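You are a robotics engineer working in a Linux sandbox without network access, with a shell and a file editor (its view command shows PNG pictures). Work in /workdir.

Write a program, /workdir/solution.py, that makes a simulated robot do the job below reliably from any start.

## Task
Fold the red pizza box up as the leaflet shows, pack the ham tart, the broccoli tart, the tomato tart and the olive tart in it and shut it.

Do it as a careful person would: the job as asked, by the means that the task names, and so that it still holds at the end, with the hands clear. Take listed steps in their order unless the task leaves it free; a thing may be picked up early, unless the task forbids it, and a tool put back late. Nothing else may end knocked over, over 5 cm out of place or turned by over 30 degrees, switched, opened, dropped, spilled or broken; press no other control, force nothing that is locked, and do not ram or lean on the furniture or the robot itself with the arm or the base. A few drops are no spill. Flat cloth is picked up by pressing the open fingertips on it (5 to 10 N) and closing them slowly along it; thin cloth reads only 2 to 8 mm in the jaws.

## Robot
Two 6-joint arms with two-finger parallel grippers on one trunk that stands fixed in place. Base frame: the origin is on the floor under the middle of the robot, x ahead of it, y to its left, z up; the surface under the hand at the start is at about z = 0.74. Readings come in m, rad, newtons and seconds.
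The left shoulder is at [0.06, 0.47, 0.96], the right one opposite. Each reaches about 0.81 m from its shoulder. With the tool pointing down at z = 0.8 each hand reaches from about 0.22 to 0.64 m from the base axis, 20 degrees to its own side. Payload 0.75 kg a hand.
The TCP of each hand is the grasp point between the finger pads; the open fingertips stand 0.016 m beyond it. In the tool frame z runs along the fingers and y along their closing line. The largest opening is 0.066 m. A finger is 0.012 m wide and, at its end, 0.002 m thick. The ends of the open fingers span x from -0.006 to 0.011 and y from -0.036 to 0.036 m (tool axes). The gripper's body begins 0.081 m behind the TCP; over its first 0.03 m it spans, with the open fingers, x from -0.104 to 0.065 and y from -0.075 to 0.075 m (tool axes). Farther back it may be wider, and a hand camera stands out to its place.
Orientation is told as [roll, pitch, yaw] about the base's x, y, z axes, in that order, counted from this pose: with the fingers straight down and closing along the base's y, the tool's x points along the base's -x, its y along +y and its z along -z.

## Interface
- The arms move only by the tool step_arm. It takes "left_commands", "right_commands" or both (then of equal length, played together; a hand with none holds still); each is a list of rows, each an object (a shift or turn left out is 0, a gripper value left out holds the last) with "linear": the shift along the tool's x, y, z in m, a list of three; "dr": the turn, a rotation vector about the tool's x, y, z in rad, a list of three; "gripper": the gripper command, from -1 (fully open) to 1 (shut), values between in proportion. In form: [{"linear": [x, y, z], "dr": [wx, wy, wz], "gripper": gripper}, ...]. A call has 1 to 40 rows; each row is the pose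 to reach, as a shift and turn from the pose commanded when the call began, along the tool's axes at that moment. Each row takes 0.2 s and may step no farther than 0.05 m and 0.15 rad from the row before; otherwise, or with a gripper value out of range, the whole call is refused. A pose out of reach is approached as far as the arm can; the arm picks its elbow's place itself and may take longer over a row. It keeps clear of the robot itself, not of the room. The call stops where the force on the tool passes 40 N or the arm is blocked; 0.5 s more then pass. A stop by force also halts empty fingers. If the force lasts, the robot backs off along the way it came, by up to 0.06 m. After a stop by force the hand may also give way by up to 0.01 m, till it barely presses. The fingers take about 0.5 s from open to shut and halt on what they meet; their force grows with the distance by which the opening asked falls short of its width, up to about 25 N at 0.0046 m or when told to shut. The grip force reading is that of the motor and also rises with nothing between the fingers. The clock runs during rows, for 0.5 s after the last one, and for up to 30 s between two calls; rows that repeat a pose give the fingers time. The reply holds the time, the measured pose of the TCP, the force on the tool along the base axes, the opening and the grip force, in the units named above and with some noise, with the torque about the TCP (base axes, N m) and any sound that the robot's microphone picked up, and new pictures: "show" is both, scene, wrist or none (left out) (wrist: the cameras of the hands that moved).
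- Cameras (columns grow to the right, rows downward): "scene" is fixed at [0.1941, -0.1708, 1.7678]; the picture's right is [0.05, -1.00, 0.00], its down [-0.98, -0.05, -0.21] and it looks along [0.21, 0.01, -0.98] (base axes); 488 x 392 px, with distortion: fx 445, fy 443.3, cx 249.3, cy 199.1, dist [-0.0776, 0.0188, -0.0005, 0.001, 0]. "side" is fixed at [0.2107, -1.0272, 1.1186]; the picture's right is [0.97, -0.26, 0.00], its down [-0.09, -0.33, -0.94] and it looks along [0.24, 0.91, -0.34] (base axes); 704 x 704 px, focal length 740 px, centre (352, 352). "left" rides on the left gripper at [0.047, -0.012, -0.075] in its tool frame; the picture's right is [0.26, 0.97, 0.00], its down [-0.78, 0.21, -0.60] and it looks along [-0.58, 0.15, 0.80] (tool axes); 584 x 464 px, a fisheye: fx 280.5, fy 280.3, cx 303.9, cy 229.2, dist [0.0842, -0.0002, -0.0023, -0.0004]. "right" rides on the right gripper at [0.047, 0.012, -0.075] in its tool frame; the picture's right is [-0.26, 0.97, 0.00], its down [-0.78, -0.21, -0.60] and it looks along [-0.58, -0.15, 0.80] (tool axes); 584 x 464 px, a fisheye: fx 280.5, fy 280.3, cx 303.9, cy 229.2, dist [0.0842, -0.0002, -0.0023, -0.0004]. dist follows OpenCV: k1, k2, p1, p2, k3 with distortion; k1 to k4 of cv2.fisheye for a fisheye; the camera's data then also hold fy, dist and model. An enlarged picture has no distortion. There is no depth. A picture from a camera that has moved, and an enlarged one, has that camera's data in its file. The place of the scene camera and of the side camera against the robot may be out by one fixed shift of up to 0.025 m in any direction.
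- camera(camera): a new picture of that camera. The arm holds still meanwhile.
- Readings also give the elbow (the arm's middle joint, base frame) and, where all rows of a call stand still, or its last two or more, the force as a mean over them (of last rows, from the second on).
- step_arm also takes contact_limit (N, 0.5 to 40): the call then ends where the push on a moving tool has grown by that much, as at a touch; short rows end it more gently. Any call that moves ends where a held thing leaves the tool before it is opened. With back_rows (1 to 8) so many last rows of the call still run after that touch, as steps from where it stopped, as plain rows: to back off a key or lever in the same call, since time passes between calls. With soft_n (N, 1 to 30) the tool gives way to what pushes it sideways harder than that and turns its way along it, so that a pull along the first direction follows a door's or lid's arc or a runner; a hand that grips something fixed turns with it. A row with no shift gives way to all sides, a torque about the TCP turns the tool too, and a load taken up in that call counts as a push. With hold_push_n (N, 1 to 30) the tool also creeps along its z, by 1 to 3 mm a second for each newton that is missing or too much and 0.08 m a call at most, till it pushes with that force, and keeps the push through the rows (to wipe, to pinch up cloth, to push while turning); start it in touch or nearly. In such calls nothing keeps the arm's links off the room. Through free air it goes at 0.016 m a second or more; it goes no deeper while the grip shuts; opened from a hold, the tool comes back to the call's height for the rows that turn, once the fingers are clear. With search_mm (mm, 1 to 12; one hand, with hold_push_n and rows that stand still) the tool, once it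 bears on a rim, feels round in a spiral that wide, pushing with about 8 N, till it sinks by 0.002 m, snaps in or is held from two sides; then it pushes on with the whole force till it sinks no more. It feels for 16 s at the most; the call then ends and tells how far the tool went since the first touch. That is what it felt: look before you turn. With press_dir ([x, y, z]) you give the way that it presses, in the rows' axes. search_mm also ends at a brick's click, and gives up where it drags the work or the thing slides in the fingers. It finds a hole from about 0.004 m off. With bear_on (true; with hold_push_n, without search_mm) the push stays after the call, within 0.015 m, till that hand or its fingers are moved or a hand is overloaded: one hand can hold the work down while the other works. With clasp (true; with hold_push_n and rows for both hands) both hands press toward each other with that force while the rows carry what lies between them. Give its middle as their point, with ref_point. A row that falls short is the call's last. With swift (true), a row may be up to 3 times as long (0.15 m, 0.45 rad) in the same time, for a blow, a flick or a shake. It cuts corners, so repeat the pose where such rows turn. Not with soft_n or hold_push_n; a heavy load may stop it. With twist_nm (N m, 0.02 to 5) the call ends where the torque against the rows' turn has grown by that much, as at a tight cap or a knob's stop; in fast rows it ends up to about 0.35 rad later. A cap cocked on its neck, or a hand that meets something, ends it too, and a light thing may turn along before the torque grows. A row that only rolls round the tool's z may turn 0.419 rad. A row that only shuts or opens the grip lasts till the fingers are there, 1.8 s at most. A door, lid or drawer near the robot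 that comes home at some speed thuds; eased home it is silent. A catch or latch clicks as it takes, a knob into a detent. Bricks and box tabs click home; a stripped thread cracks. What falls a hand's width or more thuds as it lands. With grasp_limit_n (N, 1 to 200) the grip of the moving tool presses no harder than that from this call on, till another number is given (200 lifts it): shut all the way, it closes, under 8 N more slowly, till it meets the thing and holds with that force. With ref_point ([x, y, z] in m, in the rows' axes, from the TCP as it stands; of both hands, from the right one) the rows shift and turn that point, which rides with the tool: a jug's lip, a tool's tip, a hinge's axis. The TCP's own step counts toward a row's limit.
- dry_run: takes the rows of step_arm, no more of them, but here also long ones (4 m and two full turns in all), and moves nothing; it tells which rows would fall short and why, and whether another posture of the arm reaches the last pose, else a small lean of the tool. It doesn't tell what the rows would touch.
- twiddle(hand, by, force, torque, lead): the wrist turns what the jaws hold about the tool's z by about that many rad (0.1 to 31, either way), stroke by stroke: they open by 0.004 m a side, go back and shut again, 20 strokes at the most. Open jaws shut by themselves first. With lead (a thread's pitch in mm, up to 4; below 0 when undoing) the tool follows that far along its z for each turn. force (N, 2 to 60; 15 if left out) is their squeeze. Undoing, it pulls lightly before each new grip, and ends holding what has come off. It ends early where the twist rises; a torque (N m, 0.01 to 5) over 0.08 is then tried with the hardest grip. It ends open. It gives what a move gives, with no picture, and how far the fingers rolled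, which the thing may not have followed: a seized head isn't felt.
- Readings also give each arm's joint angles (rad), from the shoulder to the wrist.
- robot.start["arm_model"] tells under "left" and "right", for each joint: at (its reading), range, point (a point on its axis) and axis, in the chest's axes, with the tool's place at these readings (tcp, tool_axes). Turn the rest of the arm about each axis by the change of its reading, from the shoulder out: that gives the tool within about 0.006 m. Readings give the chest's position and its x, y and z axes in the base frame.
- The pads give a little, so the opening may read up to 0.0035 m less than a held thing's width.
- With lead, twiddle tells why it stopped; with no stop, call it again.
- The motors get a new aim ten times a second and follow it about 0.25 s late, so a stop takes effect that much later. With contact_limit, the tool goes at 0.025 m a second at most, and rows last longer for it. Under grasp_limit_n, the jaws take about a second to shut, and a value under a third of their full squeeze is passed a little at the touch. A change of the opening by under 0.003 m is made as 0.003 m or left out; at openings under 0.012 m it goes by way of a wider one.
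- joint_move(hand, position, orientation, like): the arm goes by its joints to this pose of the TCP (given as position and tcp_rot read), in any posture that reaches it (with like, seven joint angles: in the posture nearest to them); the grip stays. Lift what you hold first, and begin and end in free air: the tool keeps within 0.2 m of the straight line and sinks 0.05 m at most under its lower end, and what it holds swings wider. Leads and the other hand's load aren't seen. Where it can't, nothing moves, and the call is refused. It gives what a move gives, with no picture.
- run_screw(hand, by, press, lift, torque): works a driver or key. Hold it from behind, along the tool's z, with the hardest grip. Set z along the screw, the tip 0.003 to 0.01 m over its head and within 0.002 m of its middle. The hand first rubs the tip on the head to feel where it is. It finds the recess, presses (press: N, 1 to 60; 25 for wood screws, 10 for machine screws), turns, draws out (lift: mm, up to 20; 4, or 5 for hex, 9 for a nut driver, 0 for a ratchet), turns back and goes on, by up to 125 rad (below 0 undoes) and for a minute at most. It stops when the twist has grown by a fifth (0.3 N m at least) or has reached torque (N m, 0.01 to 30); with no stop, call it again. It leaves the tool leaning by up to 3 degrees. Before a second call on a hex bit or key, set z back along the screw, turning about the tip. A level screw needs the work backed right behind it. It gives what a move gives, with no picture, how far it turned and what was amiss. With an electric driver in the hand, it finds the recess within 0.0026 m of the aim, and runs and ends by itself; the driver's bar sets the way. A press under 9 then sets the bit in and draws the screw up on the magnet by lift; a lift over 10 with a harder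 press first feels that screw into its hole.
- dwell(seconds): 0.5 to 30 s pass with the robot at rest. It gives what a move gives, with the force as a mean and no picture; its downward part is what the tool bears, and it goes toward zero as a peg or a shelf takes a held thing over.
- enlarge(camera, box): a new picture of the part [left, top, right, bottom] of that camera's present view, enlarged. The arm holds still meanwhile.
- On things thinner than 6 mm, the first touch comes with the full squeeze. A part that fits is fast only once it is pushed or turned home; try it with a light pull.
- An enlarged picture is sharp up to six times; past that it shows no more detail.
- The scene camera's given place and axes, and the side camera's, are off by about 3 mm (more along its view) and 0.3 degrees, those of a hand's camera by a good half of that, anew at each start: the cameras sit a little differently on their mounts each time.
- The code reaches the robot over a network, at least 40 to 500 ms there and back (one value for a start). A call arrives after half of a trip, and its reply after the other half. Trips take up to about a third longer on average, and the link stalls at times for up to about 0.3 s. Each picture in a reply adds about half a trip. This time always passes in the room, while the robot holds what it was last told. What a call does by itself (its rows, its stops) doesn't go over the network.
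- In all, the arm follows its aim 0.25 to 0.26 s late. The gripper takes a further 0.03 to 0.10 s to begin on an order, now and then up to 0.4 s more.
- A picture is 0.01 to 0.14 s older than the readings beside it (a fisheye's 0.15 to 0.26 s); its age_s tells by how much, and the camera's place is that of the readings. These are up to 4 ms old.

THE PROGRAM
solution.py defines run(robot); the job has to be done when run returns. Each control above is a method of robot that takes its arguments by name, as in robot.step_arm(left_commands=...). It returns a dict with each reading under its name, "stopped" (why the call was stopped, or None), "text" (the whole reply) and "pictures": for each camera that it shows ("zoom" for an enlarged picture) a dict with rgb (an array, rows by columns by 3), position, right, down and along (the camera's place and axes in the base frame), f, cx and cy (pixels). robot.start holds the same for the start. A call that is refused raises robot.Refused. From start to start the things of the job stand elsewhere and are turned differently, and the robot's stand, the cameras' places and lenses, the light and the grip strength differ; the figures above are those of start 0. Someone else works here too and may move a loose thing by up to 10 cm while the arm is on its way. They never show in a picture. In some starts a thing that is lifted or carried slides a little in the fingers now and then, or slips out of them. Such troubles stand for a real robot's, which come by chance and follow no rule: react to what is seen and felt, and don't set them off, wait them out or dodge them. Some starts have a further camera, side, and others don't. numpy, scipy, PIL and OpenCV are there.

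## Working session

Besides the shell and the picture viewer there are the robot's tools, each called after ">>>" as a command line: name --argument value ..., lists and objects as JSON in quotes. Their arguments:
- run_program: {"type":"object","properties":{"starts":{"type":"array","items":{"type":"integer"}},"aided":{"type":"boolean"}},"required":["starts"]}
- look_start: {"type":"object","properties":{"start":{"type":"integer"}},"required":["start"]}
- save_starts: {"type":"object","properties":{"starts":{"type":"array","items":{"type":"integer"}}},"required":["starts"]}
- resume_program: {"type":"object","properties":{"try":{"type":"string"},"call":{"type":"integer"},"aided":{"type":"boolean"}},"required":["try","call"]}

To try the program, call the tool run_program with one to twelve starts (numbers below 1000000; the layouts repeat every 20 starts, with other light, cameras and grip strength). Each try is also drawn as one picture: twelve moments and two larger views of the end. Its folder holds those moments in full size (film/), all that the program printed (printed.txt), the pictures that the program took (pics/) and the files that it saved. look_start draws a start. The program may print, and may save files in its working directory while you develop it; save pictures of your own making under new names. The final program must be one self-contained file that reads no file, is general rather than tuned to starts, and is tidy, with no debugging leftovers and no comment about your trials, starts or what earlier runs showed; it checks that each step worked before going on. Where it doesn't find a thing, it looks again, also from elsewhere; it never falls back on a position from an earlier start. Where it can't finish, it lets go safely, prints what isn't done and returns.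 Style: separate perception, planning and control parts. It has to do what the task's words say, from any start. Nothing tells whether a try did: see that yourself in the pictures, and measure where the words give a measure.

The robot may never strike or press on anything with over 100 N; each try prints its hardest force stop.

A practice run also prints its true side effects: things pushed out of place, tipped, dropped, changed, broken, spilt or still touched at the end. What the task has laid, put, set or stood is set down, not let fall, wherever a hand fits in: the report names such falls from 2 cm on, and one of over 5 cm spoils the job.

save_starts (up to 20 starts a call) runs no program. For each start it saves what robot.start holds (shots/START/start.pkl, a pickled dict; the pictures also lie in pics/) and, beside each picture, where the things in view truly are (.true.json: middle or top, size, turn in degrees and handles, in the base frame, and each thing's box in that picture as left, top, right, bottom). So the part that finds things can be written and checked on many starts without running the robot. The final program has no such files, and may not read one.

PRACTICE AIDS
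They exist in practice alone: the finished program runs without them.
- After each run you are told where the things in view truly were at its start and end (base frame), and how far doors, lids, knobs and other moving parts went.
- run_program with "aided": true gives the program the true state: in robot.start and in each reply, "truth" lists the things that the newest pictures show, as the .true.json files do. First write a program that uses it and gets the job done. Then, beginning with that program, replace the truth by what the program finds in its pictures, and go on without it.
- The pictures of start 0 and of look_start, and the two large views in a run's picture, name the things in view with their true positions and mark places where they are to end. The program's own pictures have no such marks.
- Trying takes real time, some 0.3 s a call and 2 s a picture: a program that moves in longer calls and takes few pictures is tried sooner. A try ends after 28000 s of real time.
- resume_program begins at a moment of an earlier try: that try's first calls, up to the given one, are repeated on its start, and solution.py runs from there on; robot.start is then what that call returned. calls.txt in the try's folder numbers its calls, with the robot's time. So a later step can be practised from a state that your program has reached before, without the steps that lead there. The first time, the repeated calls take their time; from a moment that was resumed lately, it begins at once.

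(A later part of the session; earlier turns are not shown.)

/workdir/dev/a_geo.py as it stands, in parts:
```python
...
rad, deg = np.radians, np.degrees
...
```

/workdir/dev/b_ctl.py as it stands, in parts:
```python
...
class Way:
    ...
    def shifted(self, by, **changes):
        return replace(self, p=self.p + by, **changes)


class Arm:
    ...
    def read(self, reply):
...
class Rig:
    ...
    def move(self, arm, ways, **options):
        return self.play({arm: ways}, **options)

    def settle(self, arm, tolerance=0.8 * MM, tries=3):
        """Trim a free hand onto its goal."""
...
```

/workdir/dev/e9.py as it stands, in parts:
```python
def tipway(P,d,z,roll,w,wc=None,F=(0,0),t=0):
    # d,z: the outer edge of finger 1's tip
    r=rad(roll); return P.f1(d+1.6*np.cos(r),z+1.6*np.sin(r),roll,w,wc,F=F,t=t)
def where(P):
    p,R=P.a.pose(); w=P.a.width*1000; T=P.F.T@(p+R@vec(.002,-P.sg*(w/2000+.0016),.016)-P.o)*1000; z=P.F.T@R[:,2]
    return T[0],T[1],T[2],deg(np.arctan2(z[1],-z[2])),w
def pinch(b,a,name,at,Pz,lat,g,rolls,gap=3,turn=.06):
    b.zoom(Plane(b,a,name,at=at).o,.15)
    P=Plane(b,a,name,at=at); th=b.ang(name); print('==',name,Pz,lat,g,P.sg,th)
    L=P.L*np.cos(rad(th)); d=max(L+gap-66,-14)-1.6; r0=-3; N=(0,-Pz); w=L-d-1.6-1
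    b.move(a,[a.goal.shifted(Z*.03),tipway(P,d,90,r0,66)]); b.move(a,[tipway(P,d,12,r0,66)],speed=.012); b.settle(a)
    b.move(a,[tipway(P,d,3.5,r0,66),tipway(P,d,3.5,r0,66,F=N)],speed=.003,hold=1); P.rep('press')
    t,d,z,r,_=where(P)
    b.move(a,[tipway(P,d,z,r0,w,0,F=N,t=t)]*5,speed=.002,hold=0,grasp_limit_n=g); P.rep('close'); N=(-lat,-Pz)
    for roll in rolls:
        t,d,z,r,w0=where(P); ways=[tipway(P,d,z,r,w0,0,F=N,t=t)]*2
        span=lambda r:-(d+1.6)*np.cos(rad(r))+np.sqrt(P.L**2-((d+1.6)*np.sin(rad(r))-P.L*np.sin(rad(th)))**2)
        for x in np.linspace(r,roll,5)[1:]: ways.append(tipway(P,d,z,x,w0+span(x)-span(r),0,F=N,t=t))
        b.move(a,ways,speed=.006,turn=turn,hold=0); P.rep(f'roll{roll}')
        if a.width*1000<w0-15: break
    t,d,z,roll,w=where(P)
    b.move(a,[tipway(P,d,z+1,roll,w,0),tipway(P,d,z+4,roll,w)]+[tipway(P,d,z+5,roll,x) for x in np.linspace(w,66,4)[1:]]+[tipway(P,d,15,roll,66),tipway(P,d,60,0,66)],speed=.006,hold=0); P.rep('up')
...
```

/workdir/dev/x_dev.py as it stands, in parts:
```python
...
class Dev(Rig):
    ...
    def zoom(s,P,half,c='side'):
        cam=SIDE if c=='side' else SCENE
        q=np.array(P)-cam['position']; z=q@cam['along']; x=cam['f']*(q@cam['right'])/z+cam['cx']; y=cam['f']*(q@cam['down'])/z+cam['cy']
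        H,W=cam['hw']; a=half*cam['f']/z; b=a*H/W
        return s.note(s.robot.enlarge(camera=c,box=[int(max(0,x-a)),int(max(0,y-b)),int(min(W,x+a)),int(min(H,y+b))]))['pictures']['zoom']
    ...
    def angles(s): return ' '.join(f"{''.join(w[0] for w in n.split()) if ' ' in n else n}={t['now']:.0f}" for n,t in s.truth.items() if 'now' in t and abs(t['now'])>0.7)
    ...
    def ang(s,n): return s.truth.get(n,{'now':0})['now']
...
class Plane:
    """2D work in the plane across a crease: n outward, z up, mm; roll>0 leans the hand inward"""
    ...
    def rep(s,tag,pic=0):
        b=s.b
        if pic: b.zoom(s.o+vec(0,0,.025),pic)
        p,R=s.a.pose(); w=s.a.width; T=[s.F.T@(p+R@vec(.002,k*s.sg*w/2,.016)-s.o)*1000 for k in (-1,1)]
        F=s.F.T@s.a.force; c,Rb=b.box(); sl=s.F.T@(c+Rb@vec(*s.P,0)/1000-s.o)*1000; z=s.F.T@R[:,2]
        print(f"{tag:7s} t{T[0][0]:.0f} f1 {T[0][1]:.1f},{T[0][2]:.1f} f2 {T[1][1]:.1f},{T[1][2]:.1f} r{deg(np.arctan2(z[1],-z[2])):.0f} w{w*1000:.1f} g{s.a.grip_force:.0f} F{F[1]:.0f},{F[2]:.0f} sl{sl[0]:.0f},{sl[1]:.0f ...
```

>>> run_program --starts '[0]' --aided true

```text
start 0: the program ran to its end; ended at 140 s after 61 calls; force stops 1, the hardest at 40 N; side effects: none; picture: runs/024_start0/film.png
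truly, at the start (base frame, m): red pizza box middle [0.376, -0.22, 0.741], turned -171.0 degrees; ham tart middle [0.365, 0.156, 0.758], turned 80.0 degrees; red pizza box inside top [0.376, -0.221, 0.743], turned -171.0 degrees; broccoli tart middle [0.377, 0.021, 0.759], turned 151.0 degrees; tomato tart middle [0.457, 0.164, 0.759], turned 106.0 degrees; olive tart middle [0.536, -0.019, 0.756], turned -139.0 degrees; red pizza box front wall middle [0.358, -0.103, 0.741], turned to -0.0 degrees (shut 90.0, open 0.0); red pizza box wall top middle [0.354, -0.073, 0.741], turned to -0.0 degrees (shut 90.0, open 0.0); red pizza box right front ear middle [0.247, -0.121, 0.741], turned to -0.0 degrees (shut 90.0, open 0.0); red pizza box inner wall middle [0.349, -0.044, 0.741], turned to -0.0 degrees (shut 90.0, open 0.0); red pizza box right side middle [0.264, -0.237, 0.741], turned to 0.0 degrees (shut 90.0, open 0.0); serving slate middle [0.46, 0.085, 0.744], turned -90.0 degrees; red pizza box left front ear middle [0.47, -0.087, 0.741], turned to -0.0 degrees (shut 90.0, open 0.0); red pizza box left side middle [0.488, -0.203, 0.741], turned to 0.0 degrees (shut 90.0, open 0.0); red pizza box back wall middle [0.394, -0.337, 0.741], turned to -0.0 degrees (shut 90.0, open 0.0); red pizza box right back ear middle [0.282, -0.353, 0.741], turned to 0.0 degrees (shut 90.0, open 0.0)
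truly, at the end (base frame, m): red pizza box middle [0.367, -0.266, 0.742], turned -171.0 degrees; ham tart middle [0.365, 0.156, 0.758], turned 80.0 degrees; red pizza box inside top [0.368, -0.267, 0.743], turned -171.0 degrees; broccoli tart middle [0.377, 0.021, 0.759], turned 151.0 degrees; tomato tart middle [0.457, 0.164, 0.759], turned 106.0 degrees; olive tart middle [0.536, -0.019, 0.756], turned -139.0 degrees; red pizza box inner wall middle [0.34, -0.09, 0.742], turned to 1.1 degrees (shut 90.0, open 0.0); red pizza box wall top middle [0.345, -0.119, 0.742], turned to 0.2 degrees (shut 90.0, open 0.0); red pizza box front wall middle [0.349, -0.149, 0.742], turned to -0.0 degrees (shut 90.0, open 0.0); red pizza box left front ear middle [0.461, -0.132, 0.743], turned to -0.0 degrees (shut 90.0, open 0.0); red pizza box right front ear middle [0.238, -0.167, 0.742], turned to -0.0 degrees (shut 90.0, open 0.0); serving slate middle [0.46, 0.085, 0.744], turned -90.0 degrees; red pizza box left side middle [0.479, -0.248, 0.743], turned to 4.1 degrees (shut 90.0, open 0.0); red pizza box right side middle [0.256, -0.283, 0.742], turned to 1.2 degrees (shut 90.0, open 0.0); red pizza box back wall middle [0.386, -0.382, 0.742], turned to 0.0 degrees (shut 90.0, open 0.0); red pizza box left back ear middle [0.497, -0.364, 0.743], turned to 0.0 degrees (shut 90.0, open 0.0)
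truly, parts that move: red pizza box front wall turns from 90 (shut) to 0 (open) degrees: -0 at the start, -0 to -0 on the way, -0 at the end; red pizza box wall top turns from 90 (shut) to 0 (open) degrees: -0 at the start, -0 to 0.3 on the way, 0.2 at the end; red pizza box right front ear turns from 90 (shut) to 0 (open) degrees: -0 at the start, -0 to -0 on the way, -0 at the end; red pizza box inner wall turns from 90 (shut) to 0 (open) degrees: -0 at the start, -0 to 1.1 on the way, 1.1 at the end; red pizza box right side turns from 90 (shut) to 0 (open) degrees: 0 at the start, 0 to 1.3 on the way, 1.2 at the end; red pizza box left front ear turns from 90 (shut) to 0 (open) degrees: -0 at the start, -0 to -0 on the way, -0 at the end; red pizza box left side turns from 90 (shut) to 0 (open) degrees: 0 at the start, 0 to 4.1 on the way, 4.1 at the end; red pizza box back wall turns from 90 (shut) to 0 (open) degrees: -0 at the start, -0 to -0 on the way, 0 at the end
lw=33
   !! ["right hand out of reach, approached as far as the arm can: row 6 (row 6: the arm can't take that pose from this posture; short by 0.003 m and 0.07 rad)"]
roll55  t1 f1 -4.4,5.7 f2 7.4,12.4 r29 w13.6 g0 F1,1 sl-0,-2 z1 | llw=12
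   !! ["right hand out of reach, approached as far as the arm can: row 1 (row 1: the arm can't take that pose from this posture; short by 0.017 m and 0.035 rad)"]
up      t1 f1 -0.5,8.0 f2 -0.5,8.0 r29 w0.0 g8 F-8,4 sl-0,-2 z1 | llw=12
== lid flap 20 6 6 -1 0.0
   !! ['stopped in row 18 (right hand): the force on the tool passed its limit at 40 N (the readings are from after the stop); the commanded pose is now the measured one']
press   t-2 f1 -12.1,6.5 f2 52.9,3.9 r-2 w65.0 g0 F-2,28 sl11,43 z1 | llw=12
close   t-1 f1 -1.7,5.8 f2 38.7,4.3 r-2 w40.4 g0 F-0,3 sl11,40 z1 | llw=12
roll25  t4 f1 7.7,5.6 f2 7.7,5.6 r23 w0.0 g12 F1,4 sl12,39 z1 | llw=12
up      t-1 f1 7.0,62.6 f2 72.8,62.9 r0 w65.8 g0 F-3,-6 sl12,38 z1 | llw=12
== right lid wing 20 3 8 -1 0.0
press   t0 f1 -11.7,3.5 f2 53.4,0.1 r-3 w65.2 g0 F-3,23 sl0,0 z1 | llw=12
close   t1 f1 -7.7,2.9 f2 44.2,0.4 r-3 w52.0 g7 F6,20 sl0,0 z1 | llw=12
roll25  t1 f1 2.5,5.5 f2 26.3,16.5 r25 w26.2 g0 F9,2 sl2,5 z1 | llw=12
up      t-0 f1 0.0,63.3 f2 66.0,63.3 r0 w66.0 g0 F-8,-4 sl2,5 z1 | llw=12
== left side 20 6 8 -1 0.0
press   t1 f1 -9.1,3.8 f2 55.6,0.7 r-3 w64.8 g0 F2,21 sl0,0 z1 | llw=12
close   t1 f1 -7.2,3.5 f2 53.6,0.7 r-3 w60.8 g6 F14,6 sl0,0 z0 | llw=12
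roll25  t4 f1 4.5,8.8 f2 17.5,14.5 r24 w14.2 g0 F2,2 sl1,-2 z1 | ls=4 llw=12
up      t-0 f1 5.9,64.5 f2 71.7,65.2 r1 w65.8 g0 F-14,2 sl1,-2 z1 | ls=4 llw=12
== right side 20 0 8 1 0.0
   !! ["right hand out of reach, approached as far as the arm can: row 4 (row 4: the arm would meet the robot's body; short by 0.006 m and 0.017 rad)"]
press   t0 f1 -10.3,3.2 f2 55.2,-0.1 r-3 w65.6 g0 F3,10 sl0,0 z1 | ls=4 llw=12
close   t0 f1 -5.1,2.9 f2 52.4,0.2 r-3 w57.6 g8 F9,11 sl0,0 z0 | ls=4 llw=12
roll25  t-0 f1 9.1,9.7 f2 28.4,18.4 r24 w21.2 g0 F8,3 sl0,0 z1 | rs=1 ls=4 llw=12
up      t2 f1 3.9,66.2 f2 69.5,65.0 r-1 w65.6 g0 F-8,-5 sl0,0 z1 | rs=1 ls=4 llw=12
== inner wall 20 6 8 1 0.0
press   t0 f1 -5.2,4.0 f2 59.7,0.7 r-3 w65.0 g0 F-11,21 sl0,0 z1 | rs=1 ls=4 llw=12
close   t0 f1 -0.9,3.5 f2 57.8,1.0 r-2 w58.8 g7 F14,6 sl0,1 z1 | rs=1 ls=4 llw=12
roll25  t2 f1 -3.2,4.3 f2 35.9,21.2 r23 w42.6 g0 F3,-2 sl-1,-6 z1 | iw=1 rs=1 ls=4 llw=12
up      t5 f1 -1.8,69.7 f2 64.2,70.4 r1 w66.0 g0 F-10,1 sl-1,-6 z1 | iw=1 rs=1 ls=4 llw=12
```

```bash
cd /workdir && head -8 runs/024_start0/printed.txt | cut -c1-220
```

```text
== left lid wing 20 6 8 1 0
press   t1 f1 -12.7,4.2 f2 51.4,1.0 r-3 w64.2 g0 F-18,24 sl0,0 z0 | 
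close   t0 f1 -9.3,3.8 f2 45.5,1.2 r-3 w54.8 g7 F10,8 sl0,0 z1 | 
roll25  t0 f1 -10.9,4.0 f2 36.8,25.6 r24 w52.4 g6 F14,9 sl-0,-1 z1 | llw=33
   !! ["right hand out of reach, approached as far as the arm can: row 6 (row 6: the arm can't take that pose from this posture; short by 0.003 m and 0.07 rad)"]
roll55  t1 f1 -4.4,5.7 f2 7.4,12.4 r29 w13.6 g0 F1,1 sl-0,-2 z1 | llw=12
   !! ["right hand out of reach, approached as far as the arm can: row 1 (row 1: the arm can't take that pose from this posture; short by 0.017 m and 0.035 rad)"]
up      t1 f1 -0.5,8.0 f2 -0.5,8.0 r29 w0.0 g8 F-8,4 sl-0,-2 z1 | llw=12
```

```bash
cd /workdir && python3 - <<'EOF'
s=open('dev/e9.py').read()
s=s[:s.index('def pinch')]
s+='''def pinch(b,a,name,at,Pz,lat,g,rolls,gap=3,turn=.02):
    b.zoom(Plane(b,a,name,at=at).o,.15)
    P=Plane(b,a,name,at=at); th=b.ang(name); print('==',name,Pz,lat,g,P.sg,th)
    L=P.L*np.cos(rad(th)); d=max(L+gap-66,-20)-1.6; r0=-3; N=(0,-Pz); w=L-d-1.6-1.5
    b.move(a,[a.goal.shifted(Z*.03),tipway(P,d,90,r0,66)]); b.move(a,[tipway(P,d,12,r0,66)],speed=.012); b.settle(a)
    b.move(a,[tipway(P,d,3.5,r0,66),tipway(P,d,3.5,r0,66,F=N)],speed=.003,hold=1); P.rep('press')
    t,d,z,r,_=where(P)
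    b.move(a,[tipway(P,d,z,r0,w,0,F=N,t=t)]*5,speed=.002,hold=0,grasp_limit_n=g); P.rep('close'); N=(-lat,-Pz)
    for roll in rolls:
        t,d,z,r,w0=where(P); ways=[tipway(P,d,z,r,w0,0,F=N,t=t)]*(roll==rolls[0])
        span=lambda r:-(d+1.6)*np.cos(rad(r))+np.sqrt(P.L**2-((d+1.6)*np.sin(rad(r))-P.L*np.sin(rad(th)))**2)
        ways.append(tipway(P,d,z,roll,w0+span(roll)-span(r),0,F=N,t=t))
        b.move(a,ways,speed=.006,turn=turn,hold=0); P.rep(f'roll{roll}')
        if a.width*1000<w0-5: break
    t,d,z,roll,w=where(P)
    b.move(a,[tipway(P,d,z+1,roll,w,0),tipway(P,d,z+4,roll,w)]+[tipway(P,d,z+5,roll,x) for x in np.linspace(w,66,4)[1:]]+[tipway(P,d,15,roll,66),tipway(P,d,60,0,66)],speed=.006,hold=0); P.rep('up')
def run(robot):
    b=Dev(robot); a=b.right
    for name,at,Pz,lat,g in [('lid flap',None,20,6,8),('right lid wing',None,20,6,8),('left side',(86.5,-10),20,6,8),('inner wall',None,20,6,8)]:
        pinch(b,a,name,at,Pz,lat,g,(2,6,9,12,15,18,22,27))
'''
open('dev/e10.py','w').write(s)
s=open('dev/x_dev.py').read()
s=s.replace("""z{b.truth['red pizza box']['centre'][2]*1000-741:.0f} |",b.angles())""","""z{b.truth['red pizza box']['centre'][2]*1000-741:.0f} |",b.angles() if tag in('up','end') else b.ang(s.name))""")
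open('dev/x_dev.py','w').write(s)
EOF
./mk e10.py
```

```text
(no output)
```

>>> run_program --starts '[0]' --aided true

```text
start 0: the program ran to its end; ended at 114 s after 55 calls; force stops 0; side effects: none; picture: runs/025_start0/film.png
truly, at the start (base frame, m): red pizza box middle [0.376, -0.22, 0.741], turned -171.0 degrees; ham tart middle [0.365, 0.156, 0.758], turned 80.0 degrees; red pizza box inside top [0.376, -0.221, 0.743], turned -171.0 degrees; broccoli tart middle [0.377, 0.021, 0.759], turned 151.0 degrees; tomato tart middle [0.457, 0.164, 0.759], turned 106.0 degrees; olive tart middle [0.536, -0.019, 0.756], turned -139.0 degrees; red pizza box front wall middle [0.358, -0.103, 0.741], turned to -0.0 degrees (shut 90.0, open 0.0); red pizza box wall top middle [0.354, -0.073, 0.741], turned to -0.0 degrees (shut 90.0, open 0.0); red pizza box right front ear middle [0.247, -0.121, 0.741], turned to -0.0 degrees (shut 90.0, open 0.0); red pizza box inner wall middle [0.349, -0.044, 0.741], turned to -0.0 degrees (shut 90.0, open 0.0); red pizza box right side middle [0.264, -0.237, 0.741], turned to 0.0 degrees (shut 90.0, open 0.0); serving slate middle [0.46, 0.085, 0.744], turned -90.0 degrees; red pizza box left front ear middle [0.47, -0.087, 0.741], turned to -0.0 degrees (shut 90.0, open 0.0); red pizza box left side middle [0.488, -0.203, 0.741], turned to 0.0 degrees (shut 90.0, open 0.0); red pizza box back wall middle [0.394, -0.337, 0.741], turned to -0.0 degrees (shut 90.0, open 0.0); red pizza box right back ear middle [0.282, -0.353, 0.741], turned to 0.0 degrees (shut 90.0, open 0.0)
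truly, at the end (base frame, m): red pizza box middle [0.377, -0.227, 0.742], turned -171.0 degrees; ham tart middle [0.365, 0.156, 0.758], turned 80.0 degrees; red pizza box inside top [0.377, -0.229, 0.743], turned -171.0 degrees; broccoli tart middle [0.377, 0.021, 0.759], turned 151.0 degrees; tomato tart middle [0.457, 0.164, 0.759], turned 106.0 degrees; olive tart middle [0.536, -0.019, 0.756], turned -139.0 degrees; red pizza box inner wall middle [0.35, -0.051, 0.742], turned to -1.1 degrees (shut 90.0, open 0.0); red pizza box wall top middle [0.354, -0.081, 0.742], turned to 2.2 degrees (shut 90.0, open 0.0); red pizza box front wall middle [0.359, -0.11, 0.742], turned to -0.0 degrees (shut 90.0, open 0.0); red pizza box left front ear middle [0.471, -0.094, 0.742], turned to 0.0 degrees (shut 90.0, open 0.0); red pizza box right front ear middle [0.247, -0.128, 0.742], turned to 0.0 degrees (shut 90.0, open 0.0); serving slate middle [0.46, 0.085, 0.744], turned -90.0 degrees; red pizza box left side middle [0.488, -0.21, 0.742], turned to 0.0 degrees (shut 90.0, open 0.0); red pizza box right side middle [0.265, -0.244, 0.742], turned to 0.0 degrees (shut 90.0, open 0.0); red pizza box back wall middle [0.394, -0.344, 0.742], turned to -0.0 degrees (shut 90.0, open 0.0); red pizza box left back ear middle [0.506, -0.326, 0.742], turned to 0.0 degrees (shut 90.0, open 0.0)
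truly, parts that move: red pizza box front wall turns from 90 (shut) to 0 (open) degrees: -0 at the start, -0 to -0 on the way, -0 at the end; red pizza box wall top turns from 90 (shut) to 0 (open) degrees: -0 at the start, -0 to 17.7 on the way, 2.2 at the end; red pizza box right front ear turns from 90 (shut) to 0 (open) degrees: -0 at the start, -0 to -0 on the way, 0 at the end; red pizza box inner wall turns from 90 (shut) to 0 (open) degrees: -0 at the start, -1.1 to 14.9 on the way, -1.1 at the end; red pizza box right side turns from 90 (shut) to 0 (open) degrees: 0 at the start, 0 to 0 on the way, 0 at the end; red pizza box left front ear turns from 90 (shut) to 0 (open) degrees: -0 at the start, -0 to -0 on the way, 0 at the end; red pizza box left side turns from 90 (shut) to 0 (open) degrees: 0 at the start, 0 to 12.6 on the way, 0 at the end; red pizza box back wall turns from 90 (shut) to 0 (open) degrees: -0 at the start, -0 to -0 on the way, -0 at the end
== lid flap 20 6 8 -1 0
press   t-2 f1 -17.5,4.3 f2 47.4,0.9 r-3 w65.0 g0 F-3,23 sl0,0 z0 | 0.0
close   t-2 f1 -12.3,3.7 f2 47.3,1.0 r-3 w59.6 g7 F-1,20 sl0,1 z1 | 0.0
roll2   t-2 f1 -12.6,3.7 f2 46.6,5.3 r2 w59.2 g7 F8,10 sl0,1 z1 | 5.6
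roll6   t-2 f1 -12.2,3.7 f2 46.3,9.7 r6 w58.8 g6 F9,10 sl0,1 z1 | 11.3
roll9   t-2 f1 -12.4,3.6 f2 45.6,12.2 r8 w58.6 g7 F9,12 sl0,1 z1 | 15.0
roll12  t-2 f1 -12.8,3.7 f2 44.1,15.5 r12 w58.2 g8 F9,9 sl0,1 z1 | 19.3
roll15  t-2 f1 -12.9,3.9 f2 43.3,18.5 r15 w58.0 g7 F10,10 sl0,1 z1 | 23.1
roll18  t-2 f1 -13.6,3.8 f2 41.4,21.2 r18 w57.6 g7 F9,9 sl-1,0 z1 | 27.1
roll22  t-2 f1 -13.5,4.0 f2 17.7,15.9 r21 w33.4 g0 F-3,18 sl3,-2 z1 | 8.5
up      t0 f1 -14.5,59.3 f2 51.5,59.6 r0 w66.0 g0 F-1,-8 sl4,-3 z1 | lf=8
== right lid wing 20 6 8 -1 0.0
press   t-0 f1 -16.5,3.2 f2 48.6,-0.0 r-3 w65.2 g0 F-2,25 sl0,0 z1 | 0.0
close   t-0 f1 -14.0,2.7 f2 48.5,-0.1 r-3 w62.6 g7 F2,26 sl0,0 z1 | 0.0
roll2   t-1 f1 -13.0,3.1 f2 37.2,3.9 r1 w50.2 g2 F4,12 sl-1,0 z1 | 0.0
up      t1 f1 -12.0,58.8 f2 54.0,59.3 r0 w66.0 g0 F1,-8 sl-1,1 z1 | lf=8
== left side 20 6 8 -1 0.0
press   t0 f1 -8.6,3.7 f2 55.6,0.5 r-3 w64.2 g0 F-11,21 sl0,0 z1 | 0.0
close   t0 f1 -6.0,3.3 f2 54.3,0.7 r-2 w60.4 g7 F7,9 sl0,1 z0 | 0.3
roll2   t0 f1 -6.1,3.8 f2 54.1,5.4 r2 w60.2 g7 F16,10 sl0,1 z0 | 4.9
roll6   t0 f1 -6.9,4.0 f2 52.4,9.9 r6 w59.6 g7 F16,11 sl0,0 z0 | 9.5
roll9   t0 f1 -7.2,3.8 f2 51.7,12.5 r8 w59.6 g7 F16,10 sl0,0 z0 | 12.6
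roll12  t1 f1 -7.6,3.6 f2 38.0,12.2 r11 w46.4 g1 F5,15 sl-0,-1 z0 | 0.0
up      t-1 f1 -7.9,60.3 f2 57.7,60.2 r-0 w65.6 g0 F-15,0 sl-0,-2 z0 | lf=8
== inner wall 20 6 8 1 -0.0
press   t-0 f1 -3.8,3.7 f2 60.9,0.9 r-2 w64.8 g0 F-9,20 sl0,0 z1 | -0.0
close   t-0 f1 -3.2,3.7 f2 58.1,1.1 r-2 w61.4 g7 F-1,9 sl0,1 z1 | -0.0
roll2   t-0 f1 -3.4,3.7 f2 57.7,5.7 r2 w61.2 g7 F15,10 sl0,1 z1 | 2.4
roll6   t-0 f1 -3.6,3.6 f2 57.3,9.5 r5 w61.2 g6 F16,8 sl0,1 z1 | 4.4
roll9   t-1 f1 -3.8,3.9 f2 56.2,13.3 r9 w60.8 g7 F15,10 sl1,1 z1 | 6.4
roll12  t-0 f1 -4.4,3.9 f2 55.1,16.1 r12 w60.8 g7 F16,9 sl1,-0 z1 | 7.9
roll15  t-1 f1 -5.5,3.9 f2 53.0,19.0 r15 w60.4 g6 F14,9 sl1,-1 z1 | 9.5
roll18  t-1 f1 -6.7,4.1 f2 50.7,22.1 r17 w60.2 g7 F15,9 sl-1,-2 z1 | 11.1
roll22  t-1 f1 -7.9,4.2 f2 48.0,26.2 r22 w60.0 g8 F14,10 sl-1,-3 z1 | 13.6
roll27  t-1 f1 -8.3,4.2 f2 44.4,30.7 r27 w59.0 g6 F13,9 sl-1,-4 z1 | 14.9
up      t1 f1 -7.8,59.9 f2 55.8,60.1 r0 w63.6 g0 F-11,2 sl-1,-9 z1 | wt=2 iw=-1 lf=8
```

```bash
cd /workdir; ls; ls dev runs tmp; cat mk
```

```text
__pycache__
dev
mk
pics
runs
shots
solution.py
start0
tmp
dev:
a_geo.py
b_ctl.py
cal0.py
e1.py
e10.py
e2.py
e3.py
e4.py
e5.py
e6.py
e7.py
e8.py
e9.py
kin0.py
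lib0.py
mont.py
pin0.py
vis0.py
x_dev.py

runs:
002_start0
003_start0
004_start0
005_start0
006_start0
007_start0
008_start0
009_start0
010_start0
011_start0
012_start0
013_start0
014_start0
015_start0
016_start0
017_start0
017_start7
018_start0
019_start0
020_start0
021_start0
022_start0
023_start0
024_start0
025_start0

tmp:
a.png
b.png
fit00.png
fit01.png
fit02.png
fit04.png
fit06.png
fit07.png
fit09.png
fit10.png
fit12.png
fit13.png
fit15.png
fit16.png
fit18.png
fit19.png
fit21.png
fit22.png
fit24.png
fit25.png
fit27.png
fit28.png
fit30.png
fit31.png
fit33.png
fit34.png
fit36.png
fit37.png
fit39.png
fit40.png
fit42.png
fit43.png
fit45.png
geo.py
id.py
id2.py
id3.py
id4.py
lay.py
rect.npy
rect.py
scenes0.png
scenes1.png
t1.py
t2.py
#!/bin/bash
cd /workdir; cat dev/[a-w]_*.py dev/x_dev.py dev/$1 > solution.py; python3 -m py_compile solution.py
```

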